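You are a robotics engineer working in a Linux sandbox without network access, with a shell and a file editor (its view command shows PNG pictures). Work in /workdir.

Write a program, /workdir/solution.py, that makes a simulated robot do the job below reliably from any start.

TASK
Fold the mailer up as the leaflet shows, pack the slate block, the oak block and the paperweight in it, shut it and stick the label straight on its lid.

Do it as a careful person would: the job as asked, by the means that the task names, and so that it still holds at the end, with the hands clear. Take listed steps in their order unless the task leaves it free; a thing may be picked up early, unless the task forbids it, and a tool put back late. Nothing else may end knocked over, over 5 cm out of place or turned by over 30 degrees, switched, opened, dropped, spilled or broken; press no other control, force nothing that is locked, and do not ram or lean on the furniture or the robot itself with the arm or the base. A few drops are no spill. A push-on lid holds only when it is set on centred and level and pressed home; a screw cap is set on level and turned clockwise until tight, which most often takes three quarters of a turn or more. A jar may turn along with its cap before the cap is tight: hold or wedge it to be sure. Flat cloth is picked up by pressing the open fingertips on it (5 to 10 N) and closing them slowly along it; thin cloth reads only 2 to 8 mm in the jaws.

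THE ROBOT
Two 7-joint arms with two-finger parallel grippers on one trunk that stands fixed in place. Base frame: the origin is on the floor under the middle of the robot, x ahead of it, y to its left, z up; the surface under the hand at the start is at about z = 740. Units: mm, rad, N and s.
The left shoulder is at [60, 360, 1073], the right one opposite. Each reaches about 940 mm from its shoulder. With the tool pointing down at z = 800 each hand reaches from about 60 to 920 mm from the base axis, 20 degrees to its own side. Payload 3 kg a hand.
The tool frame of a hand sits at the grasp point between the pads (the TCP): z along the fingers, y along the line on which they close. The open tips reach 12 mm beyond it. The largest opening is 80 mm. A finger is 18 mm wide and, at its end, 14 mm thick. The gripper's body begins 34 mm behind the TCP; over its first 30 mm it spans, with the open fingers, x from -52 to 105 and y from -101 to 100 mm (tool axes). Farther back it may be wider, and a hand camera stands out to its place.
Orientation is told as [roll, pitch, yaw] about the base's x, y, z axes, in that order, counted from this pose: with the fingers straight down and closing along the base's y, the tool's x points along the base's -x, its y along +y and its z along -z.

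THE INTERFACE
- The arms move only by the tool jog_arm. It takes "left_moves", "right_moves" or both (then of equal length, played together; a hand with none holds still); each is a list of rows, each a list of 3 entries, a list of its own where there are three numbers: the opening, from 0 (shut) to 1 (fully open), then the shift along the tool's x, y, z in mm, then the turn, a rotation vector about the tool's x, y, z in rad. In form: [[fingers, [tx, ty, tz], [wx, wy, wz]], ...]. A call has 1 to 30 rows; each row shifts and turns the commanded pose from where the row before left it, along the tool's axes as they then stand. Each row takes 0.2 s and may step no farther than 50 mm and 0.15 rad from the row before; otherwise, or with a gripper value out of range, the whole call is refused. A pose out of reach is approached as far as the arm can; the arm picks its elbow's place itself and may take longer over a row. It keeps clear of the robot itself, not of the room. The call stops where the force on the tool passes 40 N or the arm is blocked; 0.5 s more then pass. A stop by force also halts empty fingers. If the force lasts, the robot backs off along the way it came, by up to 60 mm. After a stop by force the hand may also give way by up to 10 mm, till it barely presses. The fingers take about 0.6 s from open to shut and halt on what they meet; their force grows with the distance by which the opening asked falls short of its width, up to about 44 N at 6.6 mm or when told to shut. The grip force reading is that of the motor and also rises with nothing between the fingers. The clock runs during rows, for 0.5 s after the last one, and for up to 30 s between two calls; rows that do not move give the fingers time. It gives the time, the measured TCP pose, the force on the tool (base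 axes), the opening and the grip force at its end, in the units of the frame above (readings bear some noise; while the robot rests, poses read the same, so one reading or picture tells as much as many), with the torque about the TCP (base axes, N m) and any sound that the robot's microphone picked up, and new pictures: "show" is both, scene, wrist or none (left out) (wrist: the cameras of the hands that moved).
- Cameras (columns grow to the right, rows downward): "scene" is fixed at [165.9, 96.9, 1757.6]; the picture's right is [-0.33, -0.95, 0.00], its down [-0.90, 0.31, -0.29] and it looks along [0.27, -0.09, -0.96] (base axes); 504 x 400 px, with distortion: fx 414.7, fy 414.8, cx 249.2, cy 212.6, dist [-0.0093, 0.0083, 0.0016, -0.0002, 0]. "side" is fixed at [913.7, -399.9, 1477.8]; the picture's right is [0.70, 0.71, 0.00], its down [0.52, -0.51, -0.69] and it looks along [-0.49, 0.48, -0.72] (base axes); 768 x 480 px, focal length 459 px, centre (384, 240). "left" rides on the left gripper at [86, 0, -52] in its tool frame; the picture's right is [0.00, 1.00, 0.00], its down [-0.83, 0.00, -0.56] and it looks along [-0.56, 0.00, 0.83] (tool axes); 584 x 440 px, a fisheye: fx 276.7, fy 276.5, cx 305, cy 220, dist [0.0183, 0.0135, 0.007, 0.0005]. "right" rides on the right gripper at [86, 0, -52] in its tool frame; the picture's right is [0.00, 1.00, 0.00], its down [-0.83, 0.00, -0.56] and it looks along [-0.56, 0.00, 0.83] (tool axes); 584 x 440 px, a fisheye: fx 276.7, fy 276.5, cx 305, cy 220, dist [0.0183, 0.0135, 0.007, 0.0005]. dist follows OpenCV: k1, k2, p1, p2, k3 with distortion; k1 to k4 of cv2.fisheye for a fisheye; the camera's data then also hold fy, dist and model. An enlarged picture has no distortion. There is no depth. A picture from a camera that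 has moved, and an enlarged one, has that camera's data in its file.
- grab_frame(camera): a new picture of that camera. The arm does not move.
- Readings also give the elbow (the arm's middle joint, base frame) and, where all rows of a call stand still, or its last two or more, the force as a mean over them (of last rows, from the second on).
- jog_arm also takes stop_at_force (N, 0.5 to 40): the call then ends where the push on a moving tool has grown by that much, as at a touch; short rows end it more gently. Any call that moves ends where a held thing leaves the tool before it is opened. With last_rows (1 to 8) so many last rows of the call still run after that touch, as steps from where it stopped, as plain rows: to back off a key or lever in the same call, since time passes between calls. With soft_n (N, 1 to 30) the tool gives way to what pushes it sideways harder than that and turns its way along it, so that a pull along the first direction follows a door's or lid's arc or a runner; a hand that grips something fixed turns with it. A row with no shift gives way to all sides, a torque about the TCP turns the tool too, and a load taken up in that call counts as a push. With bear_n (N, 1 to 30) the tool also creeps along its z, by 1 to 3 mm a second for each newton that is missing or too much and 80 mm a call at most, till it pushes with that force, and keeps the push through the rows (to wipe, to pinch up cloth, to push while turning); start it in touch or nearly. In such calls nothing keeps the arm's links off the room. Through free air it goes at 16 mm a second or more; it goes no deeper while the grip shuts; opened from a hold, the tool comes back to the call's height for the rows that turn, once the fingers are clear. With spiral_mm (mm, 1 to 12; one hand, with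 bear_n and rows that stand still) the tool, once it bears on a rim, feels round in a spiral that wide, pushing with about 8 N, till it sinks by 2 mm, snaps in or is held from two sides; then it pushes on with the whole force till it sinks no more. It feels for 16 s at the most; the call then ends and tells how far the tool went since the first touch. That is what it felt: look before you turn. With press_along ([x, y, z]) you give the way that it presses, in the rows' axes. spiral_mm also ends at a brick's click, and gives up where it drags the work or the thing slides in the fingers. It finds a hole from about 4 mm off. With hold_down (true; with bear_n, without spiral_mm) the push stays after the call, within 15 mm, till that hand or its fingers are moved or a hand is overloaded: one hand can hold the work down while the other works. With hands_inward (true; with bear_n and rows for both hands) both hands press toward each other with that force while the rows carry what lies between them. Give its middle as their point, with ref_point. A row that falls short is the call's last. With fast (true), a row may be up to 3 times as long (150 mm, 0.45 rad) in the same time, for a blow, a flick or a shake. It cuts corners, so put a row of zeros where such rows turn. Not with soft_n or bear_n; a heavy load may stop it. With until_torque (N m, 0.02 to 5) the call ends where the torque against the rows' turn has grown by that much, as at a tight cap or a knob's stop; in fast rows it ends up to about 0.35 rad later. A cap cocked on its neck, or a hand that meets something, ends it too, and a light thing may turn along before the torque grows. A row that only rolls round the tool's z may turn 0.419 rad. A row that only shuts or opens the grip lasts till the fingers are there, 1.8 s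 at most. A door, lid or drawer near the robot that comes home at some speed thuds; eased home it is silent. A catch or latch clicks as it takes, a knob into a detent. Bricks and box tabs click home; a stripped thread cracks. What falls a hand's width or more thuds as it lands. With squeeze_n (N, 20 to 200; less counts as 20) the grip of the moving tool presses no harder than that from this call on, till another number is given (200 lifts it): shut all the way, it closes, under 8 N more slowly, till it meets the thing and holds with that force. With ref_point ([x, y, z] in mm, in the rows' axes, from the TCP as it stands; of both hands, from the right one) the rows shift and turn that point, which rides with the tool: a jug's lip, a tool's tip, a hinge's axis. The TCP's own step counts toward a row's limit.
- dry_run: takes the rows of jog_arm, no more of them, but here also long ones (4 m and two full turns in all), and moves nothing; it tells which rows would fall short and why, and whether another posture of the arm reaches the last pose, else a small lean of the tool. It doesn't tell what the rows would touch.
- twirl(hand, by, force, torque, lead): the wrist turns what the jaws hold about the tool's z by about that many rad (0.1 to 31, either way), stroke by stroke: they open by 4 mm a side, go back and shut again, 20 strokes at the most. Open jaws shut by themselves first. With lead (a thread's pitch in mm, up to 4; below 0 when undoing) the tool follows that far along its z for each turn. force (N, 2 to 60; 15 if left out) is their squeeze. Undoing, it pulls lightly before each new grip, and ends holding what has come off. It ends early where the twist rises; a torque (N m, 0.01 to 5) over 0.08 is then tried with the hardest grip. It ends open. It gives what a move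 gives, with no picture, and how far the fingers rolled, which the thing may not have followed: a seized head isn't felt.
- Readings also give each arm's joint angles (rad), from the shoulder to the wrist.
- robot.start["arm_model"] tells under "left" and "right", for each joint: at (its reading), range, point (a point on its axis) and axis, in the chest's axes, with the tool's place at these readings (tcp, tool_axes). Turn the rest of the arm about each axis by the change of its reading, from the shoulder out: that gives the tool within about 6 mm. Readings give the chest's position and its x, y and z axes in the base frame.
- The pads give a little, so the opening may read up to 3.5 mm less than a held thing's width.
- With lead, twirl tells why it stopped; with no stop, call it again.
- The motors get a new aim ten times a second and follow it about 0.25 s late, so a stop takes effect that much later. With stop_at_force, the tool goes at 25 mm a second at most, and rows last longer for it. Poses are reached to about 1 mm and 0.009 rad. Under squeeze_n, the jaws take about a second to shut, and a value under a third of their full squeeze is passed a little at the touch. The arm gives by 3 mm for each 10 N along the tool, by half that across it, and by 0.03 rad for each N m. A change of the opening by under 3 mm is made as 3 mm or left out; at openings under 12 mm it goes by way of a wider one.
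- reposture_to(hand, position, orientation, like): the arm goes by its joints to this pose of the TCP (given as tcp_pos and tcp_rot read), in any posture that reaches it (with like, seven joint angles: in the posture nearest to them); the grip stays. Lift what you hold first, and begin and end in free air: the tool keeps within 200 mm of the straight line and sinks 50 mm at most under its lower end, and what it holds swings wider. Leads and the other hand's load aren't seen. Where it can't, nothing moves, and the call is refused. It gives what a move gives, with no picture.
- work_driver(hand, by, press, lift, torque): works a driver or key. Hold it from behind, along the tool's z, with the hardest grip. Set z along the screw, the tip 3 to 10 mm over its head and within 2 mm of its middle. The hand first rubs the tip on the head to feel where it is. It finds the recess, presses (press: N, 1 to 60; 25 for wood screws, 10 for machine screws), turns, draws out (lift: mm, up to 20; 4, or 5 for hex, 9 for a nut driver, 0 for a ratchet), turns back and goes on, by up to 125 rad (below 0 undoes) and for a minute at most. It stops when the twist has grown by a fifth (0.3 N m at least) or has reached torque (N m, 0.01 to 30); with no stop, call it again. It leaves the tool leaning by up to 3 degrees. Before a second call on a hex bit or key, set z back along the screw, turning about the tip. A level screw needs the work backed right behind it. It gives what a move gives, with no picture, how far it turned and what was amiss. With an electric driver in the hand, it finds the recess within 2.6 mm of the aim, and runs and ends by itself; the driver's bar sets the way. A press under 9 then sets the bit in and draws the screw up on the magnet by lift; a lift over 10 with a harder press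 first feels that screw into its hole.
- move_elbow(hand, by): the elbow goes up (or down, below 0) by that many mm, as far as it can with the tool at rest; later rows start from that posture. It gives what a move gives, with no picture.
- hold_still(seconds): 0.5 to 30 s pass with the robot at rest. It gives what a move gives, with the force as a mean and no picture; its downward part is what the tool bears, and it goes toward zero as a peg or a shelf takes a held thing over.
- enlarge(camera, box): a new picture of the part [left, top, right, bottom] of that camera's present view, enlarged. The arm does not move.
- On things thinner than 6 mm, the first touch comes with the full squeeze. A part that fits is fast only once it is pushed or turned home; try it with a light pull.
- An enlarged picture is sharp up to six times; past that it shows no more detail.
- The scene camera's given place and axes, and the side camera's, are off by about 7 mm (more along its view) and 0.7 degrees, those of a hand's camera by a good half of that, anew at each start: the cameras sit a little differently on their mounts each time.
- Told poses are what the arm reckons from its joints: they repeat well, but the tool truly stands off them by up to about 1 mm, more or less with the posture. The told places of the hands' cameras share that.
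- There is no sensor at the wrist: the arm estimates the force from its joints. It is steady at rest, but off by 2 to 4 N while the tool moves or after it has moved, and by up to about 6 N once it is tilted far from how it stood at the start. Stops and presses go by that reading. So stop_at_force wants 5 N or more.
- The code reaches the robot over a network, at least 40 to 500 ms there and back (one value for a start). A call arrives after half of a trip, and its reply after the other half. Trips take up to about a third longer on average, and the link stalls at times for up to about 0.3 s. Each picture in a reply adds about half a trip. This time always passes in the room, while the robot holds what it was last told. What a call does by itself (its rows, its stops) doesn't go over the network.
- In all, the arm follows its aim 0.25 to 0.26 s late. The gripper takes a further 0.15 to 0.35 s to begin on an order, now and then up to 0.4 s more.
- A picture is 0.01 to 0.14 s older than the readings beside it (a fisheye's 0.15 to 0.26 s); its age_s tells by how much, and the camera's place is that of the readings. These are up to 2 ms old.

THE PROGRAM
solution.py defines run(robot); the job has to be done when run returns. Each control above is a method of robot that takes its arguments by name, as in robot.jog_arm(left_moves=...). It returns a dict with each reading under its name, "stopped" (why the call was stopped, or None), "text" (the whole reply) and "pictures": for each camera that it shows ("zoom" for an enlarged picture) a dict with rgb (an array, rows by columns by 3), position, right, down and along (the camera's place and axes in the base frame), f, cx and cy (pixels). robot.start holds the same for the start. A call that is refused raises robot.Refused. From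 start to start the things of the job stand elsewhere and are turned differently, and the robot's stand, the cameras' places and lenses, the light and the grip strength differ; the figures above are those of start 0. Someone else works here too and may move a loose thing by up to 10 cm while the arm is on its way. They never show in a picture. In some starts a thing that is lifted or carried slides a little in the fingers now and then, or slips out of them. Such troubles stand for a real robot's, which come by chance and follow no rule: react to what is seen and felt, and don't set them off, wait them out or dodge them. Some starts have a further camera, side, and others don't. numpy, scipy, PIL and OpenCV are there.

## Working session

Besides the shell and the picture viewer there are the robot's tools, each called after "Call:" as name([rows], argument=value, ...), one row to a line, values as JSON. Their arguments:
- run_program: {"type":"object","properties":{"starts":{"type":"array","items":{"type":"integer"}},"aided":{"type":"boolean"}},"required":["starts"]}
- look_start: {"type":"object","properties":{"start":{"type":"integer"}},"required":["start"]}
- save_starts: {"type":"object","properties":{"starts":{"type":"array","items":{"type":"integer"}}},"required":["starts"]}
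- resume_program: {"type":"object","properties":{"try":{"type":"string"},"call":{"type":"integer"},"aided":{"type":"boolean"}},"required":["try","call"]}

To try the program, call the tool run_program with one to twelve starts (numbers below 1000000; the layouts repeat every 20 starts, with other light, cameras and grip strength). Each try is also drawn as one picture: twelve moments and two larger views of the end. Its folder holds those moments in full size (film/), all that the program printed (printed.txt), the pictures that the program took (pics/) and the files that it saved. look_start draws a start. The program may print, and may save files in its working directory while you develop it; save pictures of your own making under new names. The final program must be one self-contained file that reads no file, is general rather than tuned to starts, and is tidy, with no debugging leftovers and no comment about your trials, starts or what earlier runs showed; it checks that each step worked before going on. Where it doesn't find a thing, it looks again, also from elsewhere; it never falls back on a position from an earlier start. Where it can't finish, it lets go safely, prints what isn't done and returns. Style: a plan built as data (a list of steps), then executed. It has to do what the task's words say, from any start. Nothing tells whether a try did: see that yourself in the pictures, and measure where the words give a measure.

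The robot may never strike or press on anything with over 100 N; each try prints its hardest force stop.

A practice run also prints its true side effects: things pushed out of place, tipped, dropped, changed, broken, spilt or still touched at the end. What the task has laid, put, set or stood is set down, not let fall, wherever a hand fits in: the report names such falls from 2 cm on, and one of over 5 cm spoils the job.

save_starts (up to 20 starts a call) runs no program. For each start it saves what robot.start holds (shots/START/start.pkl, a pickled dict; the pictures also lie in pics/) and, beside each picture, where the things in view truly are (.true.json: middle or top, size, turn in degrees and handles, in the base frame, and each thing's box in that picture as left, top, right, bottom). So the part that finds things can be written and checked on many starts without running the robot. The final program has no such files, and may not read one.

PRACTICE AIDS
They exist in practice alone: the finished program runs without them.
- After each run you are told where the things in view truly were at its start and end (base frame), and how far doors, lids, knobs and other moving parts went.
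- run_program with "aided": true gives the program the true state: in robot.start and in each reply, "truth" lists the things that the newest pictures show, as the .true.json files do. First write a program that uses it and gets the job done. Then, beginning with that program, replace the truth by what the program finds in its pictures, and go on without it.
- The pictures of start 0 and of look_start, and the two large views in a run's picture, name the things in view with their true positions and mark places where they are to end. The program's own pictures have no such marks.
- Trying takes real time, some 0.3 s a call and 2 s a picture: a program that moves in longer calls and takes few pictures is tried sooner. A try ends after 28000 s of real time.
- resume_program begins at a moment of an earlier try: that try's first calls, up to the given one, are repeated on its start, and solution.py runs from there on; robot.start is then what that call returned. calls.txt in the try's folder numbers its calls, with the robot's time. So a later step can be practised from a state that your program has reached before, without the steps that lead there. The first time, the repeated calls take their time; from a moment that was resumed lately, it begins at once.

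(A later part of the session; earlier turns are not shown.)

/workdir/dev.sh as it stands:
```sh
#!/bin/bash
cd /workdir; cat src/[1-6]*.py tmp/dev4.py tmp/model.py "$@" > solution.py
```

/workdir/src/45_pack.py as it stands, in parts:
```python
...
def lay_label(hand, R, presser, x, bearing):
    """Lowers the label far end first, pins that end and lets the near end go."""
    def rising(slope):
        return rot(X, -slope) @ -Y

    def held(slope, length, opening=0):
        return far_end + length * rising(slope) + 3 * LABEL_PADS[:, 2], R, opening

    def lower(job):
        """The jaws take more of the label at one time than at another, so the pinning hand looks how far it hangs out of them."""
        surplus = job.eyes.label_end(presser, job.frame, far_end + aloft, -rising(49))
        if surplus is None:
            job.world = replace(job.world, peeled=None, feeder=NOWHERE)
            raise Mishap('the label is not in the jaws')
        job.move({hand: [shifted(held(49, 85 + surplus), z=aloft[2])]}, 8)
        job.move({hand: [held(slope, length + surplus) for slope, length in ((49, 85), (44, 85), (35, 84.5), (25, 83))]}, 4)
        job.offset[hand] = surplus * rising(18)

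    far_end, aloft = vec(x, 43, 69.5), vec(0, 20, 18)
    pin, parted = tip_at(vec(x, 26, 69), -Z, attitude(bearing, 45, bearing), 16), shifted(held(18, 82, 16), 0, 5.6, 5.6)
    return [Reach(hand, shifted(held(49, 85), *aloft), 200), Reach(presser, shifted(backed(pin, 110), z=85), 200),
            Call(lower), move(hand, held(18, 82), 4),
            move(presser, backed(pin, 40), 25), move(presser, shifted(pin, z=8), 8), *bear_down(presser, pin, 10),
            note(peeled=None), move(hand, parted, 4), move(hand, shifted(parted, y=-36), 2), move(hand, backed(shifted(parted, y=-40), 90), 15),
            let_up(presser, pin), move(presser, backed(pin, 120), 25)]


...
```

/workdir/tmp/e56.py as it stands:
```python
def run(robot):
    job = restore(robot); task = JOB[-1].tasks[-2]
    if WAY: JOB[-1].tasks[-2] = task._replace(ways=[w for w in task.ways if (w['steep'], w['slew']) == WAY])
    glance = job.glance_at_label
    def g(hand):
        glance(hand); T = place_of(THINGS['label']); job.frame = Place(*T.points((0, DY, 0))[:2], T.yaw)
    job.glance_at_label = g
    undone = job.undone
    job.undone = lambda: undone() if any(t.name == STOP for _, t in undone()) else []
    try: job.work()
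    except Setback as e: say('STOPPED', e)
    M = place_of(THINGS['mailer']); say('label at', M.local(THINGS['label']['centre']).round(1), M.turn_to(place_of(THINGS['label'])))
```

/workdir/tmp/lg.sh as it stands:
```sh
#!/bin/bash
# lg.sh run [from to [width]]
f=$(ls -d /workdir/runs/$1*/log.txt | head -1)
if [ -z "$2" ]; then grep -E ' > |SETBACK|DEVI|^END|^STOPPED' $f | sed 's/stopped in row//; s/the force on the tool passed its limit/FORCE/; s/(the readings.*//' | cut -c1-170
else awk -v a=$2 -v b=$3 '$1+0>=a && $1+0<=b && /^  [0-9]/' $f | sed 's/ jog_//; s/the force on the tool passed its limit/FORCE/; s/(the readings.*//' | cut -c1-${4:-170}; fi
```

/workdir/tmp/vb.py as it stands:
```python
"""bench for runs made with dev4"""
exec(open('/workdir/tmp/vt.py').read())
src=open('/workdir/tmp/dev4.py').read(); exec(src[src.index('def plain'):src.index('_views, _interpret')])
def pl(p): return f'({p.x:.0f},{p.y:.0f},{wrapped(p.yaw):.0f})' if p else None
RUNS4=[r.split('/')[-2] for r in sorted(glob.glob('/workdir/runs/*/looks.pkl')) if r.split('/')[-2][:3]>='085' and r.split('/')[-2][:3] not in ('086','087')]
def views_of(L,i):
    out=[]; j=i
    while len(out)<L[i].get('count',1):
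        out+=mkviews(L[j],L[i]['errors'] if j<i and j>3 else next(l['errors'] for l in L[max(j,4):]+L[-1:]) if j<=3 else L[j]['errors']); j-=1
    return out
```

```bash
cd /workdir; grep -v '^  [0-9]' runs/102*/log.txt | cut -c1-220; tmp/lg.sh 102 303 365 200; cat tmp/fake_14.out tmp/fake_4.out
```

```text
286 t=558 (438,84,-90) ERR[0.9, -3.3],-0.2 [F=82 B=83 L=4 rFe=87 rBe=87 rO=90 rI=60] > slide the mailer (565,55,-90) -1,r m=25 (50r 20s)
   look 0 {'s': '(698,-118,83)', 'o': '(630,-200,0)', 'p': '(755,-200,0)'} feeder (719,420,-121) filled 48 label None {'s': '(696,-118,-97)', 'o': '(630,-201,-180)', 'p': '(758,-199,0)', 'l': '(720,420,-122)'}
302 t=603 (564,56,-90) [F=82 B=85 L=3 rFe=87 rBe=87 rO=90 rI=60] > roll the right side in  1,l,r m=4 (1r 0s)
       left1 {'other': 4, 'hands': -15} q=[-0.7, 1.0, 1.5, 1.7, -1.0, 1.5, -0.6]
       right6 {'other': 4, 'hands': -15} q=[0.8, 0.2, -0.2, 1.9, 0.0, 1.0, 0.6]
       hands vs boxes [137, 184, 248, 201, 239, 277, 538]
   SETBACK call 312 step 6R: reposture_to was refused: it found no way there; nothing moved
   look 1 {'s': '(698,-118,83)', 'o': '(630,-200,0)', 'p': '(755,-200,0)'} feeder (719,420,-121) filled 44 label None {'s': '(696,-118,-97)', 'o': '(630,-201,-180)', 'p': '(758,-199,0)', 'l': '(720,420,-122)'}
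323 t=634 (568,54,-90) [F=82 B=80 rFe=87 rBe=87 rO=59 rT=46 rI=62] > roll the right side in  1,l,r m=15 (2r 1s)
   look 2 {'s': '(698,-118,83)', 'o': '(630,-200,0)', 'p': '(755,-200,0)'} feeder (719,420,-121) filled 48 label None {'s': '(696,-118,-97)', 'o': '(630,-201,-180)', 'p': '(758,-199,0)', 'l': '(720,420,-122)'}
  303 1R repo t=607 [F=82] m[564, 56, 741],-90,0 l[0,-2,-1]w80 r[2,-1,0]w80
  304 1R repo t=609 [rT=70 F=82 B=86] m[564, 56, 741],-90,0 l[2,-1,0]w80 r[2,-2,0]w80
  305 1R repo t=611 [B=86 rT=70 F=82 rBe=90] m[564, 56, 741],-90,0 l[0,0,-3]w80 r[2,-1,1]w80
  306 1R t=613 [B=86 rT=70 F=82 rI=109] m[564, 56, 741],-90,0 l[1,0,-3]w70@[-44.8,69.8,249.3] r[2,-1,0]w80
  307 2M t=614 [B=86 rT=70 F=82 rI=109] m[564, 56, 741],-90,0 l[-2,-2,-3]w70@[-44.6,70.4,208.9] r[2,-1,0]w80
  308 3M t=616 [K=4 B=86 rT=70 F=82 rBe=90] m[570, 56, 742],-90,1 l[-1,-2,-4]w2@[-44.8,64.4,209.2] r[2,-1,1]w80
  309 5M t=618 [B=89 rI=64 F=82 rBe=86] m[568, 55, 742],-90,0 l[-1,1,-3]w2@[-45.2,53.0,209.6] r[1,-1,1]w80
  310 6R repo t=620 [B=89 rI=64 F=82 rBe=86] m[568, 55, 742],-90,0 l[0,0,-5]w2 r[1,-1,0]w80
  311 6R REFUSED reposture_to was refused: it found no way there; nothing moved
  312 6R repo t=620 [B=89 rI=64 F=82 rBe=86] m[568, 55, 742],-90,0 l[1,1,-4]w2 r[1,-1,0]w80
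  313 6R t=622 [B=87 rI=64 F=82 rBe=86] m[568, 55, 742],-90,0 l[1,-1,-1]w17@[-45.9,53.0,208.5] r[1,-1,0]w80
  314 6R t=624 [B=80 rI=64 F=82 rBe=86] m[568, 55, 741],-90,0 l[0,-2,-1]w17@[-45.7,54.3,268.5] r[1,-1,0]w80
  315 6R t=625 [B=80 rI=64 F=82 rBe=86] m[568, 55, 741],-90,0 l[-1,0,0]w17@[-45.4,54.5,299.9] r[1,-1,0]w80
  316 1R repo t=627 [F=82 rI=64 B=80 rFe=87] m[568, 55, 741],-90,0 l[2,-2,-2]w17 r[1,-1,0]w80
  317 1R repo t=628 [F=82] m[568, 55, 741],-90,0 l[1,-1,-1]w17 r[0,-2,0]w80
  318 1R repo t=630 [rT=47 rI=64] m[568, 55, 741],-90,0 l[0,-2,-4]w17 r[0,-1,-1]w80
  319 1R t=632 [rT=47 rI=64] m[568, 55, 741],-90,0 l[0,-2,-4]w80@[-265.2,-138.2,319.6] r[0,-1,-1]w80
  320 1R repo t=634 [rT=47] m[568, 55, 741],-90,0 l[0,0,-4]w80 r[1,-1,-1]w80
  324 1R repo t=639 [F=82] m[568, 55, 741],-90,0 l[3,-2,-3]w80 r[2,-1,-1]w80
  325 1R repo t=641 [B=80 rI=64 rBe=86 F=82] m[568, 55, 741],-90,0 l[0,-2,-1]w80 r[1,-1,-1]w80
  326 1R t=643 [B=80 rI=64 rBe=86 F=82] m[568, 55, 741],-90,0 l[1,-1,-2]w70@[-44.3,86.8,246.7] r[2,-1,-1]w80
  327 2M t=644 [B=80 rI=64 rBe=86 F=82] m[568, 55, 741],-90,0 l[0,-2,-3]w70@[-43.5,86.3,207.2] r[1,-1,-1]w80
  328 3M t=646 [K=8 B=79 rI=64 rBe=86 F=82] m[575, 54, 741],-90,0 l[-1,-2,-3]w2@[-45.2,79.6,207.2] r[1,-1,-1]w80
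  329 5M t=648 [B=86 rI=64 F=82 rBe=86] m[564, 54, 742],-90,0 l[1,-3,-4]w2@[-44.9,61.1,209.5] r[1,-2,-1]w80
  330 6R repo t=650 [B=86 rI=64 F=82 rBe=86] m[564, 54, 742],-90,0 l[-1,-2,-5]w2 r[2,-2,0]w80
  331 6R t=652 [rT=47 rI=64 rO=51 rFe=87 rBe=86 B=86] m[564, 54, 742],-90,0 l[-1,-1,-6]w2 r[1,-2,1]w80@[169.0,-17.8,126.1]
  332 7M t=654 [rI=64 rT=47 rFe=87 rO=51 rBe=86 F=82] m[564, 54, 742],-90,0 l[1,-1,-5]w2 r[0,-2,0]w80@[109.4,-18.4,76.4]
  333 8M t=656 [rT=47 rI=64 rFe=89 rO=88 rBe=89 F=82] m[563, 55, 741],-90,0 l[0,-2,-4]w2 r[1,-1,1]w80@[73.6,-17.2,91.8]
  334 9M t=658 [rI=64 rT=47 rFe=91 rO=89 rBe=89 F=82 B=85] m[562, 56, 741],-90,0 l[-1,-1,-4]w2 r[1,-1,0]w52@[72.5,-16.7,73.3]
  335 10M t=660 [rI=83 rO=85 rT=49 F=82 B=85] m[562, 55, 741],-90,0 l[-1,-1,-5]w2 r[0,-1,-1]w52@[74.3,-16.1,52.3]
  336 11M t=663 [rI=94 rT=70 F=82 L=3 B=85] m[562, 55, 741],-90,0 l[0,0,-5]w2 r[1,-2,0]w22@[84.9,-16.6,40.3]
  337 12C t=664 [rI=112 rT=68 F=82 L=3] m[562, 55, 742],-90,0 l[0,-3,-5]w2 r[1,-3,-4]w9@[89.7,-16.1,39.7]
  338 12C t=666 [rI=108 rT=70 F=82] m[562, 55, 741],-90,0 l[0,-2,-4]w2 r[6,0,-17]w12@[90.0,-15.8,37.8]
  339 12C t=668 [rI=110 rT=70 F=82] m[563, 55, 741],-90,0 l[1,-2,-4]w2 r[5,0,-15]w9@[90.3,-16.4,38.1]
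  340 12C t=669 [rI=110 rT=70 F=82] m[563, 55, 741],-90,0 l[1,-2,-4]w2 r[4,0,-18]w9@[90.4,-16.4,38.1]
  341 12C t=670 [rI=109 rT=71 F=82] m[563, 55, 741],-90,0 l[1,-2,-4]w2 r[5,0,-20]w9@[90.3,-16.3,38.0]
  342 12C t=671 [rI=104 rT=76 F=82] m[563, 55, 741],-90,0 l[1,-2,-4]w2 r[5,1,-22]w9@[90.3,-16.3,37.4]
  343 12C t=672 [rI=100 rT=80 F=82] m[563, 55, 741],-90,0 l[1,-3,-4]w2 r[6,2,-24]w9@[90.4,-16.0,36.9] NOTE heard: click
  344 12C t=675 [rI=87 F=88] m[563, 55, 741],-90,0 l[1,-2,-4]w2 r[6,1,-22]w12@[89.3,-16.3,35.5]
  345 12C hold t=680 [rI=87 F=88] m[563, 55, 741],-90,0 l[1,-2,-4]w2 r[6,0,-22]w12
  346 12C t=682 [rI=87 F=88] m[563, 55, 742],-90,1 l[1,-2,-5]w2 r[0,-1,0]w12@[91.1,-17.0,40.5]
  347 13M t=684 [rI=87 F=88] m[563, 55, 742],-90,1 l[1,-2,-5]w2 r[0,-1,1]w24@[91.1,-17.1,40.5]
  348 14M t=685 [rI=87 F=88] m[563, 55, 742],-90,1 l[0,-2,-5]w2 r[0,-3,1]w24@[90.6,-16.8,106.0]
  349 15M t=686 [rI=87 F=88] m[563, 55, 741],-90,0 l[0,-2,-3]w40@[-44.0,61.7,209.2] r[0,-3,1]w24
  350 16M t=688 [rI=87 F=88 B=88] m[563, 55, 741],-90,0 l[0,0,-2]w40@[-44.1,62.4,259.2] r[0,-3,1]w24
  351 20R t=689 [rI=87 F=88 B=88] m[563, 55, 741],-90,0 l[1,0,0]w40@[-43.7,63.0,300.5] r[0,-2,0]w24
  352 20R repo t=691 [rI=87 F=88 B=88] m[563, 55, 741],-90,0 l[0,-1,-3]w40 r[0,-1,0]w24
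  353 20R repo t=693 [rI=87 F=88 B=88] m[563, 55, 741],-90,0 l[-1,1,-2]w40 r[1,-1,0]w24
  354 20R t=694 [rI=87 F=88 B=88] m[563, 55, 741],-90,0 l[-1,1,-2]w80@[-265.3,-133.1,320.3] r[1,-1,0]w24
  355 21R t=696 [rI=87 F=88] m[563, 55, 741],-90,0 l[-1,-1,-2]w80 r[1,-1,3]w24@[91.4,-16.6,299.6]
  356 21R repo t=698 [rI=87] m[563, 55, 741],-90,0 l[-2,1,-3]w80 r[1,-2,3]w24
  357 21R repo t=700 [] m[563, 55, 741],-90,0 l[-1,1,-3]w80 r[1,-1,-1]w24
  358 21R t=702 [] m[563, 55, 741],-90,0 l[-1,1,-3]w80 r[0,-1,-1]w80@[344.9,-133.3,320.0]
--- layout 4
0 t=13 (358,77,-74) [] > loosen the front wall  1,l,r,0 m=24 (1r 0s)
0 t=70 (358,77,-74) [F=14] > raise the front wall  1,l,r,0,-1 m=25 (5r 1s)
0 t=133 (358,77,-74) [F=82] > move the slate block aside ['(580,-220,0)'] r,0,60.0 m=24 (8r 7s)
0 t=164 (358,77,-74) [F=82] > move the paperweight aside ['(330,-245,0)'] r,180,60.0 m=18 (14r 3s)
0 t=199 (358,77,-74) [F=82] > slide the mailer (460,-5,-90) -1,r m=25 (2r 1s)
0 t=225 (460,-5,-90) [F=82] > raise the back wall  1,l,r m=20 (1r 1s)
0 t=307 (460,-5,-90) [F=82 B=78] > slide the mailer (475,70,-90) -1,r m=25 (16r 9s)
0 t=326 (475,70,-90) [F=82 B=78] > fold the right ears in  1,l,r m=25 (3r 1s)
0 t=399 (475,70,-90) [F=82 B=78 rFe=87 rBe=87] > raise the right side  1,l,r m=14 (4r 2s)
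0 t=443 (475,70,-90) [F=82 B=78 rFe=87 rBe=87 rO=38] > roll the right side in  1,l,r m=25 (2r 1s)
0 t=486 (475,70,-90) [F=89 B=89 rI=90] > slide the mailer (490,0,-90) -1,r m=25 (17r 9s)
0 t=508 (490,0,-90) [F=89 B=89 rI=90] > fold the left ears in  -1,r,l m=15 (3r 1s)
0 t=581 (490,0,-90) [F=89 B=89 rI=90 lFe=87 lBe=87] > raise the left side  -1,r,l m=15 (4r 2s)
0 t=628 (490,0,-90) [F=89 B=89 rI=90 lFe=87 lBe=87 lO=38] > roll the left side in  -1,r,l m=25 (2r 1s)
0 t=674 (490,0,-90) [F=89 B=89 rI=90 lI=90] > slide the mailer (490,30,-90) -1,r m=25 (648r 77s)
0 t=692 (490,30,-90) [F=89 B=89 rI=90 lI=90] > pack the slate block  r,180,140.0 m=15 (25r 6s)
0 t=729 (490,30,-90) [F=89 B=89 rI=90 lI=90] > pack the oak block  r,0,140.0 m=12 (22r 8s)
0 t=773 (490,30,-90) [F=89 B=89 rI=90 lI=90] > pack the paperweight  r,180,60.0 m=9 (30r 7s)
0 t=808 (490,30,-90) [F=89 B=89 rI=90 lI=90] > crease the tuck  1,r,l m=25 (16r 5s)
0 t=860 (490,30,-90) [F=89 B=89 K=42 rI=90 lI=90] > crease the lid  1,l m=25 (14r 4s)
0 t=894 (490,30,-90) [F=89 B=89 L=35 K=36 rI=90 lI=90] > crease the left wing  -1,r,l m=25 (1r 0s)
0 t=937 (490,30,-90) [F=89 B=89 L=28 K=36 rI=90 lI=90 lLw=34] > crease the right wing  1,l,r m=25 (1r 0s)
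0 t=979 (490,30,-90) [F=89 B=89 L=26 K=36 rI=90 rLw=34 lI=90 lLw=34] > put the wings in  1,l,r m=25 (1r 0s)
0 t=1006 (490,30,-90) [F=89 B=89 L=39 K=40 rI=90 rLw=88 lI=90 lLw=88] > shut the lid  -1,r,l m=25 (1r 0s)
0 t=1077 (490,30,-90) [F=89 B=89 L=91 K=90 rI=90 rLw=88 lI=90 lLw=88] > lay the label on  1,r,l,0,-22,45 m=14 (1r 0s)
0 t=1150 (490,30,-90) [F=89 B=89 L=91 K=90 rI=90 rLw=88 lI=90 lLw=88] > press the label down  l,-90 m=25 (1r 0s)
```

```bash
cd /workdir; cat tmp/v5.py | head -60; python3 tmp/mk.py 090_start130 579 "WAY,DY,STOP=(0,0),-3,'lay the label on'" tmp/e56.py; cat tmp/fake_14.out
```

```text
"""replays the looks of runs: python3 tmp/v5.py part parts [prefix]"""
exec(open('/workdir/tmp/vb.py').read())
part,parts=map(int,sys.argv[1:3])
for r in [r for r in RUNS4 if r.startswith(tuple(sys.argv[3:]) or '')][part::parts]:
    L=rec.looks(r); out=[]; n=0
    for i,l in enumerate(L):
        if 'likely' not in l or not all(p['file'] for p in l['pics'].values()): continue
        a,b=unplain(l['likely']),unplain(l['other']); n+=1
        try: w=interpret(views_of(L,i),a,b,True)
        except Setback as e: out.append(f'{i}:{e}'); continue
        if 'mailer' not in l['things']: continue
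        M=tplace(l,'mailer')
        if M.distance(w.mailer)>3.5 or abs(M.turn_to(w.mailer))>2: out.append(f'{i}:mailer{pl(w.mailer)}{pl(M)}')
        if a.feeder is NOWHERE and 'label' in l['things'] and (w.feeder.distance(tplace(l,'label'))>6 or abs(w.feeder.turn_to(tplace(l,'label')))>4): out.append(f'{i}:feeder{pl(w.feeder)}{pl(tplace(l,"label"))}')
        for name in BLOCKS:
            if name not in l['things']: continue
            T=tplace(l,name); inside=(abs(M.local(T.origin)[:2])<(90,50)).all()
            if name in w.blocks and (w.blocks[name].distance(T)>7 or abs(w.blocks[name].turn_to(T,180))>8) or name not in w.blocks and not inside: out.append(f'{i}:{name[0]}{pl(w.blocks.get(name))}{pl(T)}')
    print(r,n,' '.join(out),flush=True)
```

Call:
resume_program(try="090_start130", call=579, aided=true)

```text
start 130: the program ran to its end; ended at 1187 s after 40 calls; force stops 0; side effects: none; picture: runs/103_start130/film.png
truly, at the start (base frame, mm): mailer middle [387.0, 94.0, 741.0], turned -128.0 degrees; slate block middle [683.0, -136.0, 748.0], turned 97.0 degrees; mailer inside top [390.0, 92.0, 743.0], turned -128.0 degrees; oak block middle [537.0, -265.0, 748.0], turned 153.0 degrees; paperweight middle [552.0, -171.0, 749.0], turned 69.0 degrees; label middle [622.0, 342.0, 815.0], turned -64.0 degrees; mailer left inner wall middle [509.0, 252.0, 741.0], turned to -0.0 degrees (shut 90.0, open 0.0); mailer left wall top middle [487.0, 223.0, 741.0], turned to -0.0 degrees (shut 90.0, open 0.0); mailer left outer wall middle [464.0, 194.0, 741.0], turned to -0.0 degrees (shut 90.0, open 0.0); mailer left front ear middle [390.0, 234.0, 741.0], turned to -0.0 degrees (shut 90.0, open 0.0); label feeder middle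 [658.0, 359.0, 777.0], turned -64.0 degrees; mailer left back ear middle [522.0, 132.0, 741.0], turned to 0.0 degrees (shut 90.0, open 0.0); silver polish tin lid middle [555.0, -500.0, 879.0], turned -90.0 degrees; silver polish tin middle [555.0, -500.0, 870.0], turned -90.0 degrees; polishing cloth middle [385.0, -504.0, 861.0], its own corners [[286.0, -397.0, 861.0], [275.0, -591.0, 861.0], [472.0, -604.0, 862.0], [483.0, -410.0, 862.0]], 100% lying open; lamp plug middle [690.0, -460.0, 932.0], turned 0.0 degrees
truly, at the end (base frame, mm): label middle [465.0, 53.0, 808.0], turned -89.0 degrees; polishing cloth middle [385.0, -504.0, 861.0], its own corners [[286.0, -397.0, 861.0], [275.0, -591.0, 861.0], [472.0, -604.0, 862.0], [483.0, -410.0, 862.0]], 100% lying open; mailer left wall top middle [458.0, 159.0, 808.0], turned to 93.7 degrees (shut 90.0, open 0.0); silver polish tin lid middle [555.0, -500.0, 879.0], turned -90.0 degrees; silver polish tin middle [555.0, -500.0, 870.0], turned -90.0 degrees; mailer left outer wall middle [458.0, 162.0, 775.0], turned to 89.6 degrees (shut 90.0, open 0.0); mailer left lid wing middle [460.0, 151.0, 782.0], turned to 89.0 degrees (shut 90.0, open 0.0); mailer left inner wall middle [458.0, 155.0, 775.0], turned to 85.7 degrees (shut 90.0, open 0.0); lamp plug middle [690.0, -460.0, 932.0], turned 0.0 degrees; mailer lid middle [462.0, 69.0, 806.0], turned to 91.5 degrees (shut 90.0, open 0.0); label feeder middle [658.0, 359.0, 777.0], turned -64.0 degrees; mailer right wall top middle [464.0, -21.0, 808.0], turned to 93.3 degrees (shut 90.0, open 0.0); mailer front wall middle [409.0, 67.0, 775.0], turned to 89.4 degrees (shut 90.0, open 0.0); mailer back wall middle [512.0, 71.0, 775.0], turned to 91.0 degrees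 (shut 90.0, open 0.0); mailer right outer wall middle [465.0, -25.0, 775.0], turned to 89.6 degrees (shut 90.0, open 0.0); mailer right inner wall middle [464.0, -18.0, 775.0], turned to 87.1 degrees (shut 90.0, open 0.0)
truly, parts that move: mailer left inner wall turns from 90 (shut) to 0 (open) degrees: -0 at the start, -0 to 85.7 on the way, 85.7 at the end; mailer left wall top turns from 90 (shut) to 0 (open) degrees: -0 at the start, -0 to 93.8 on the way, 93.7 at the end; mailer left outer wall turns from 90 (shut) to 0 (open) degrees: -0 at the start, -0 to 89.6 on the way, 89.6 at the end; mailer left front ear turns from 90 (shut) to 0 (open) degrees: -0 at the start, -0 to -0 on the way, -0 at the end; mailer left back ear turns from 90 (shut) to 0 (open) degrees: 0 at the start, 0 to 0 on the way, 0 at the end; mailer left lid wing turns from 90 (shut) to 0 (open) degrees: 89 at the start, 89 to 89 on the way, 89 at the end; mailer lid turns from 90 (shut) to 0 (open) degrees: 91.3 at the start, 91.3 to 91.5 on the way, 91.5 at the end; mailer right wall top turns from 90 (shut) to 0 (open) degrees: 93.5 at the start, 93.3 to 93.5 on the way, 93.3 at the end
579 t=1118 (462,68,-88) [F=89 B=89 L=91 K=90 rI=90 rLw=88 lI=90 lLw=88] > lay the label on  1,r,l,0,0,25 m=14 (12r 1s)
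   label_end 2 -9.500548343586912 true -6.4 tilt 50
label at [16.1  3.4 68. ] -1.0
```

```bash
cd /workdir; sed -i 's/far_end, aloft = vec(x, 43, 69.5)/far_end, aloft = vec(x, 42, 69.5)/' src/45_pack.py; python3 tmp/mk.py 090_start130 579 "WAY,DY,STOP=(18,-22),-3,'lay the label on'" tmp/e56.py; cat tmp/fake_14.out; (python3 tmp/v5.py 0 1 090 > tmp/v5_090.out 2>&1 &)
```

```text
(no output)
```

Call:
resume_program(try="090_start130", call=579, aided=true)

```text
start 130: the program ran to its end; ended at 1186 s after 42 calls; force stops 0; side effects: none; picture: runs/104_start130/film.png
truly, at the start (base frame, mm): mailer middle [387.0, 94.0, 741.0], turned -128.0 degrees; slate block middle [683.0, -136.0, 748.0], turned 97.0 degrees; mailer inside top [390.0, 92.0, 743.0], turned -128.0 degrees; oak block middle [537.0, -265.0, 748.0], turned 153.0 degrees; paperweight middle [552.0, -171.0, 749.0], turned 69.0 degrees; label middle [622.0, 342.0, 815.0], turned -64.0 degrees; mailer left inner wall middle [509.0, 252.0, 741.0], turned to -0.0 degrees (shut 90.0, open 0.0); mailer left wall top middle [487.0, 223.0, 741.0], turned to -0.0 degrees (shut 90.0, open 0.0); mailer left outer wall middle [464.0, 194.0, 741.0], turned to -0.0 degrees (shut 90.0, open 0.0); mailer left front ear middle [390.0, 234.0, 741.0], turned to -0.0 degrees (shut 90.0, open 0.0); label feeder middle [658.0, 359.0, 777.0], turned -64.0 degrees; mailer left back ear middle [522.0, 132.0, 741.0], turned to 0.0 degrees (shut 90.0, open 0.0); silver polish tin lid middle [555.0, -500.0, 879.0], turned -90.0 degrees; silver polish tin middle [555.0, -500.0, 870.0], turned -90.0 degrees; polishing cloth middle [385.0, -504.0, 861.0], its own corners [[286.0, -397.0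, 861.0], [275.0, -591.0, 861.0], [472.0, -604.0, 862.0], [483.0, -410.0, 862.0]], 100% lying open; lamp plug middle [690.0, -460.0, 932.0], turned 0.0 degrees
truly, at the end (base frame, mm): label middle [464.0, 55.0, 808.0], turned -89.0 degrees; polishing cloth middle [385.0, -504.0, 861.0], its own corners [[286.0, -397.0, 861.0], [275.0, -591.0, 861.0], [472.0, -604.0, 862.0], [483.0, -410.0, 862.0]], 100% lying open; mailer left wall top middle [459.0, 159.0, 808.0], turned to 93.7 degrees (shut 90.0, open 0.0); silver polish tin lid middle [555.0, -500.0, 879.0], turned -90.0 degrees; silver polish tin middle [555.0, -500.0, 870.0], turned -90.0 degrees; mailer left outer wall middle [459.0, 162.0, 775.0], turned to 89.6 degrees (shut 90.0, open 0.0); mailer left lid wing middle [461.0, 151.0, 782.0], turned to 89.0 degrees (shut 90.0, open 0.0); mailer left inner wall middle [459.0, 155.0, 775.0], turned to 85.8 degrees (shut 90.0, open 0.0); lamp plug middle [690.0, -460.0, 932.0], turned 0.0 degrees; mailer lid middle [462.0, 69.0, 806.0], turned to 91.5 degrees (shut 90.0, open 0.0); label feeder middle [658.0, 359.0, 777.0], turned -64.0 degrees; mailer right wall top middle [465.0, -22.0, 808.0], turned to 93.3 degrees (shut 90.0, open 0.0); mailer front wall middle [410.0, 67.0, 775.0], turned to 89.2 degrees (shut 90.0, open 0.0); mailer back wall middle [513.0, 70.0, 775.0], turned to 91.1 degrees (shut 90.0, open 0.0); mailer right outer wall middle [465.0, -25.0, 775.0], turned to 89.6 degrees (shut 90.0, open 0.0); mailer right inner wall middle [465.0, -18.0, 775.0], turned to 87.0 degrees (shut 90.0, open 0.0)
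truly, parts that move: mailer left inner wall turns from 90 (shut) to 0 (open) degrees: -0 at the start, -0 to 85.8 on the way, 85.8 at the end; mailer left wall top turns from 90 (shut) to 0 (open) degrees: -0 at the start, -0 to 93.8 on the way, 93.7 at the end; mailer left outer wall turns from 90 (shut) to 0 (open) degrees: -0 at the start, -0 to 89.6 on the way, 89.6 at the end; mailer left front ear turns from 90 (shut) to 0 (open) degrees: -0 at the start, -0 to -0 on the way, -0 at the end; mailer left back ear turns from 90 (shut) to 0 (open) degrees: 0 at the start, 0 to 0 on the way, 0 at the end; mailer left lid wing turns from 90 (shut) to 0 (open) degrees: 89 at the start, 89 to 89 on the way, 89 at the end; mailer lid turns from 90 (shut) to 0 (open) degrees: 91.3 at the start, 91.3 to 91.5 on the way, 91.5 at the end; mailer right wall top turns from 90 (shut) to 0 (open) degrees: 93.5 at the start, 93.3 to 93.5 on the way, 93.3 at the end
579 t=1118 (462,68,-88) [F=89 B=89 L=91 K=90 rI=90 rLw=88 lI=90 lLw=88] > lay the label on  1,r,l,18,-22,25 m=1 (12r 1s)
   label_end 2 -13.721094401130138 true -11.2 tilt 46
label at [14.1  1.5 68. ] -1.0
```

```bash
cd /workdir; python3 tmp/mk.py 090_start130 579 "WAY,DY,STOP=(18,-22),3,'lay the label on'" tmp/e56.py; cat tmp/fake_14.out | cut -c1-150; grep ' > ' tmp/fake_14.log | cut -c1-150; cat tmp/v5_090.out
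```

```text
0 t=12 (364,50,-78) [] > loosen the front wall  -1,l,r,0 m=25 (3r 1s)
0 t=72 (364,50,-78) [F=14] > raise the front wall  1,l,r,0,1 m=23 (1r 1s)
0 t=127 (364,50,-78) [F=82] > raise the back wall  -1,r,l m=9 (3r 2s)
0 t=222 (364,50,-78) [F=82 B=78] > move the oak block aside ['(605,-195,0)'] r,0,60.0 m=24 (31r 14s)
0 t=259 (364,50,-78) [F=82 B=78] > slide the mailer (535,120,-90) -1,r m=-11 (4r 1s)
0 t=282 (535,120,-90) [F=82 B=78] > fold the right ears in  1,l,r m=25 (3r 1s)
0 t=352 (535,120,-90) [F=82 B=78 rFe=87 rBe=87] > raise the right side  1,l,r m=16 (4r 1s)
0 t=393 (535,120,-90) [F=82 B=78 rFe=87 rBe=87 rO=38] > roll the right side in  1,l,r m=25 (2r 1s)
0 t=445 (535,120,-90) [F=89 B=89 rI=90] > slide the mailer (490,50,-78) -1,r m=25 (53r 20s)
0 t=465 (490,50,-78) [F=89 B=89 rI=90] > fold the left ears in  -1,r,l m=21 (3r 1s)
0 t=531 (490,50,-78) [F=89 B=89 rI=90 lFe=87 lBe=87] > raise the left side  -1,r,l m=10 (4r 2s)
0 t=572 (490,50,-78) [F=89 B=89 rI=90 lFe=87 lBe=87 lO=38] > roll the left side in  -1,r,l m=17 (2r 1s)
0 t=631 (490,50,-78) [F=89 B=89 rI=90 lI=90] > pack the slate block  r,0,300.0 m=11 (3284r 211s)
090_start121 28 
```

Call:
resume_program(try="090_start130", call=579, aided=true)

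```text
start 130: the program ran to its end; ended at 1186 s after 40 calls; force stops 0; side effects: none; picture: runs/105_start130/film.png
truly, at the start (base frame, mm): mailer middle [387.0, 94.0, 741.0], turned -128.0 degrees; slate block middle [683.0, -136.0, 748.0], turned 97.0 degrees; mailer inside top [390.0, 92.0, 743.0], turned -128.0 degrees; oak block middle [537.0, -265.0, 748.0], turned 153.0 degrees; paperweight middle [552.0, -171.0, 749.0], turned 69.0 degrees; label middle [622.0, 342.0, 815.0], turned -64.0 degrees; mailer left inner wall middle [509.0, 252.0, 741.0], turned to -0.0 degrees (shut 90.0, open 0.0); mailer left wall top middle [487.0, 223.0, 741.0], turned to -0.0 degrees (shut 90.0, open 0.0); mailer left outer wall middle [464.0, 194.0, 741.0], turned to -0.0 degrees (shut 90.0, open 0.0); mailer left front ear middle [390.0, 234.0, 741.0], turned to -0.0 degrees (shut 90.0, open 0.0); label feeder middle [658.0, 359.0, 777.0], turned -64.0 degrees; mailer left back ear middle [522.0, 132.0, 741.0], turned to 0.0 degrees (shut 90.0, open 0.0); silver polish tin lid middle [555.0, -500.0, 879.0], turned -90.0 degrees; silver polish tin middle [555.0, -500.0, 870.0], turned -90.0 degrees; polishing cloth middle [385.0, -504.0, 861.0], its own corners [[286.0, -397.0, 861.0], [275.0, -591.0, 861.0], [472.0, -604.0, 862.0], [483.0, -410.0, 862.0]], 100% lying open; lamp plug middle [690.0, -460.0, 932.0], turned 0.0 degrees
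truly, at the end (base frame, mm): label middle [463.0, 52.0, 808.0], turned -88.0 degrees; polishing cloth middle [385.0, -504.0, 861.0], its own corners [[286.0, -397.0, 861.0], [275.0, -591.0, 861.0], [472.0, -604.0, 862.0], [483.0, -410.0, 862.0]], 100% lying open; mailer left wall top middle [459.0, 158.0, 808.0], turned to 93.7 degrees (shut 90.0, open 0.0); silver polish tin lid middle [555.0, -500.0, 879.0], turned -90.0 degrees; silver polish tin middle [555.0, -500.0, 870.0], turned -90.0 degrees; mailer left outer wall middle [458.0, 162.0, 775.0], turned to 89.6 degrees (shut 90.0, open 0.0); mailer left lid wing middle [461.0, 151.0, 782.0], turned to 89.0 degrees (shut 90.0, open 0.0); mailer left inner wall middle [459.0, 155.0, 775.0], turned to 85.7 degrees (shut 90.0, open 0.0); lamp plug middle [690.0, -460.0, 932.0], turned 0.0 degrees; mailer lid middle [462.0, 68.0, 806.0], turned to 91.5 degrees (shut 90.0, open 0.0); label feeder middle [658.0, 359.0, 777.0], turned -64.0 degrees; mailer right wall top middle [465.0, -22.0, 808.0], turned to 93.3 degrees (shut 90.0, open 0.0); mailer front wall middle [410.0, 66.0, 775.0], turned to 89.3 degrees (shut 90.0, open 0.0); mailer back wall middle [513.0, 70.0, 775.0], turned to 91.0 degrees (shut 90.0, open 0.0); mailer right outer wall middle [465.0, -25.0, 775.0], turned to 89.6 degrees (shut 90.0, open 0.0); mailer right inner wall middle [465.0, -19.0, 775.0], turned to 87.0 degrees (shut 90.0, open 0.0)
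truly, parts that move: mailer left inner wall turns from 90 (shut) to 0 (open) degrees: -0 at the start, -0 to 85.7 on the way, 85.7 at the end; mailer left wall top turns from 90 (shut) to 0 (open) degrees: -0 at the start, -0 to 93.8 on the way, 93.7 at the end; mailer left outer wall turns from 90 (shut) to 0 (open) degrees: -0 at the start, -0 to 89.6 on the way, 89.6 at the end; mailer left front ear turns from 90 (shut) to 0 (open) degrees: -0 at the start, -0 to -0 on the way, -0 at the end; mailer left back ear turns from 90 (shut) to 0 (open) degrees: 0 at the start, 0 to 0 on the way, 0 at the end; mailer left lid wing turns from 90 (shut) to 0 (open) degrees: 89 at the start, 89 to 89 on the way, 89 at the end; mailer lid turns from 90 (shut) to 0 (open) degrees: 91.3 at the start, 91.3 to 91.5 on the way, 91.5 at the end; mailer right wall top turns from 90 (shut) to 0 (open) degrees: 93.5 at the start, 93.3 to 93.5 on the way, 93.3 at the end
579 t=1118 (462,68,-88) [F=89 B=89 L=91 K=90 rI=90 rLw=88 lI=90 lLw=88] > lay the label on  1,r,l,18,-22,25 m=1 (12r 1s)
   label_end 2 -18.98433302894295 true -15.9 tilt 45
label at [16.   0.4 68. ] 0.0
```

```bash
cd /workdir; grep -A4 'm=-11\|raise the back' tmp/fake_14.log | grep -v '^  [0-9]' | cut -c1-200; cat tmp/v5_090.out; tmp/lg.sh 090_start134 | head -30; cat tmp/layouts.py
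```

```text
0 t=127 (364,50,-78) [F=82] > raise the back wall  -1,r,l m=9 (3r 2s)
       left7 {'other': 20} q=[0.2, 0.3, -0.1, 2.3, 1.5, 1.0, -0.9]
       right12 {'other': 20} q=[-0.1, 0.4, 1.0, 2.3, -0.3, 0.8, 0.8]
       hands vs boxes [141, 76, 158, 205, 72, 19, 206]
0 t=222 (364,50,-78) [F=82 B=78] > move the oak block aside ['(605,-195,0)'] r,0,60.0 m=24 (31r 14s)
0 t=259 (364,50,-78) [F=82 B=78] > slide the mailer (535,120,-90) -1,r m=-11 (4r 1s)
       right1 {'cloud': -11, 'strain': 16, 'sv': 13} q=[1.0, -0.6, -0.1, 2.8, 0.4, 0.5, -1.2]
       hands vs boxes [492, 161, 162, 266, 295, 74, 349]
0 t=282 (535,120,-90) [F=82 B=78] > fold the right ears in  1,l,r m=25 (3r 1s)
0 t=352 (535,120,-90) [F=82 B=78 rFe=87 rBe=87] > raise the right side  1,l,r m=16 (4r 1s)
090_start121 28 
090_start122 24 3:feeder(699,338,-80)(689,335,-80)
23 t=31 (365,50,-78) [] > loosen the front wall  -1,l,r,0 m=25 (3r 1s)
54 t=106 (363,50,-78) [F=15] > raise the front wall  1,l,r,25,1 m=25 (9r 2s)
83 t=166 (366,50,-76) [F=82] > raise the back wall  -1,r,l m=9 (3r 1s)
127 t=252 (363,48,-76) [F=82 B=79] > move the oak block aside ['(605,-195,0)'] r,0,60.0 m=24 (30r 12s)
148 t=293 (364,48,-76) [F=82 B=79] > slide the mailer (535,120,-90) -1,r m=-16 (7r 2s)
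163 t=321 (536,121,-90) [F=82 B=76 L=3] > fold the right ears in  1,l,r m=25 (3r 1s)
200 t=393 (536,121,-90) [F=82 B=64 rFe=87 rBe=87] > raise the right side  1,l,r m=16 (4r 2s)
223 t=436 (537,121,-89) [F=82 B=64 K=3 rFe=87 rBe=87 rO=37] > roll the right side in  1,l,r m=25 (2r 1s)
276 t=531 (538,121,-89) [F=89 B=89 rI=90] > slide the mailer (460,80,-78) -1,r m=25 (39r 12s)
291 t=567 (461,80,-78) [F=89 B=89 rI=90] > fold the left ears in  -1,r,l m=23 (3r 1s)
329 t=639 (462,81,-78) [F=89 B=89 rI=90 lFe=87 lBe=87] > raise the left side  -1,r,l m=11 (4r 1s)
   SETBACK call 336 step 7R:  9 (left hand): FORCE at 40 N 
350 t=677 (463,81,-77) ERR[0.5, 2.0],0.8 [F=89 B=89 rI=90 lFe=87 lBe=87] > slide the mailer (520,80,-102) -1,r m=25 (22r 5s)
364 t=704 (522,80,-102) [F=89 B=89 rI=90 lFe=87 lBe=87] > raise the left side  -1,r,l m=12 (2r 1s)
393 t=754 (522,80,-102) [F=89 B=89 rI=90 lFe=87 lBe=87 lO=37] > roll the left side in  -1,r,l m=25 (2r 1s)
433 t=827 (523,80,-101) [F=89 B=89 rI=90 lI=90] > slide the mailer (460,80,-90) -1,r m=25 (1803r 136s)
448 t=878 (461,80,-90) [F=89 B=89 rI=90 lI=90] > pack the slate block  r,180,60.0 m=15 (47r 7s)
LAY = [(357.0, 135.0, -65.0), (612.0, 166.0, 177.0), (471.0, 0.0, -68.0), (644.0, 215.0, -35.0), (358.0, 77.0, -74.0), (543.0, 164.0, -99.0), (562.0, 141.0, -55.0), (611.0, 207.0, -100.0), (555.0, 78.0, -90.0), (356.0, 194.0, -97.0), (387.0, 94.0, -128.0), (350.0, 243.0, -115.0), (484.0, 141.0, -129.0), (459.0, 174.0, 150.0), (364.0, 50.0, -78.0), (375.0, 118.0, -120.0), (525.0, 28.0, -2.0), (535.0, 118.0, -71.0), (523.0, 149.0, -88.0), (381.0, 53.0, -71.0)]
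EDGE = [250,350,350,350,250,350,350,450,350,200,250,200,350,300,250,250,300,300,400,250]
BENCH = {5: -305, 13: -305, 14: -305, 18: -305, 9: -255, 3: -255, 11: -255}
LEAF = [[786.0, 90.0, -87.0], [886.0, 110.0, -90.0], [926.0, 60.0, -90.0], [934.0, 110.0, -93.0], [802.0, -40.0, -72.0], [862.0, 70.0, -81.0], [902.0, 40.0, -90.0], [1018.0, 220.0, -102.0], [934.0, 0.0, -78.0], [696.0, 120.0, -96.0], [842.0, 50.0, -69.0], [816.0, 100.0, -96.0], [886.0, -10.0, -84.0], [812.0, 70.0, -87.0], [826.0, 50.0, -90.0], [790.0, 145.0, -96.0], [836.0, 0.0, -93.0], [900.0, 0.0, -75.0], [944.0, 130.0, -108.0], [762.0, 100.0, -84.0]]
```

```bash
cd /workdir; sleep 200; cat tmp/v5_090.out; ./dev.sh; cp -r src old/src_v8
```

```text
090_start121 28 
090_start122 24 3:feeder(699,338,-80)(689,335,-80)
090_start123 27 21:s(704,-178,87)(706,-178,-83)
090_start124 30 36:feeder(567,389,-122)(583,376,-122) 40:feeder(574,385,-122)(589,372,-122)
090_start125 19 
```

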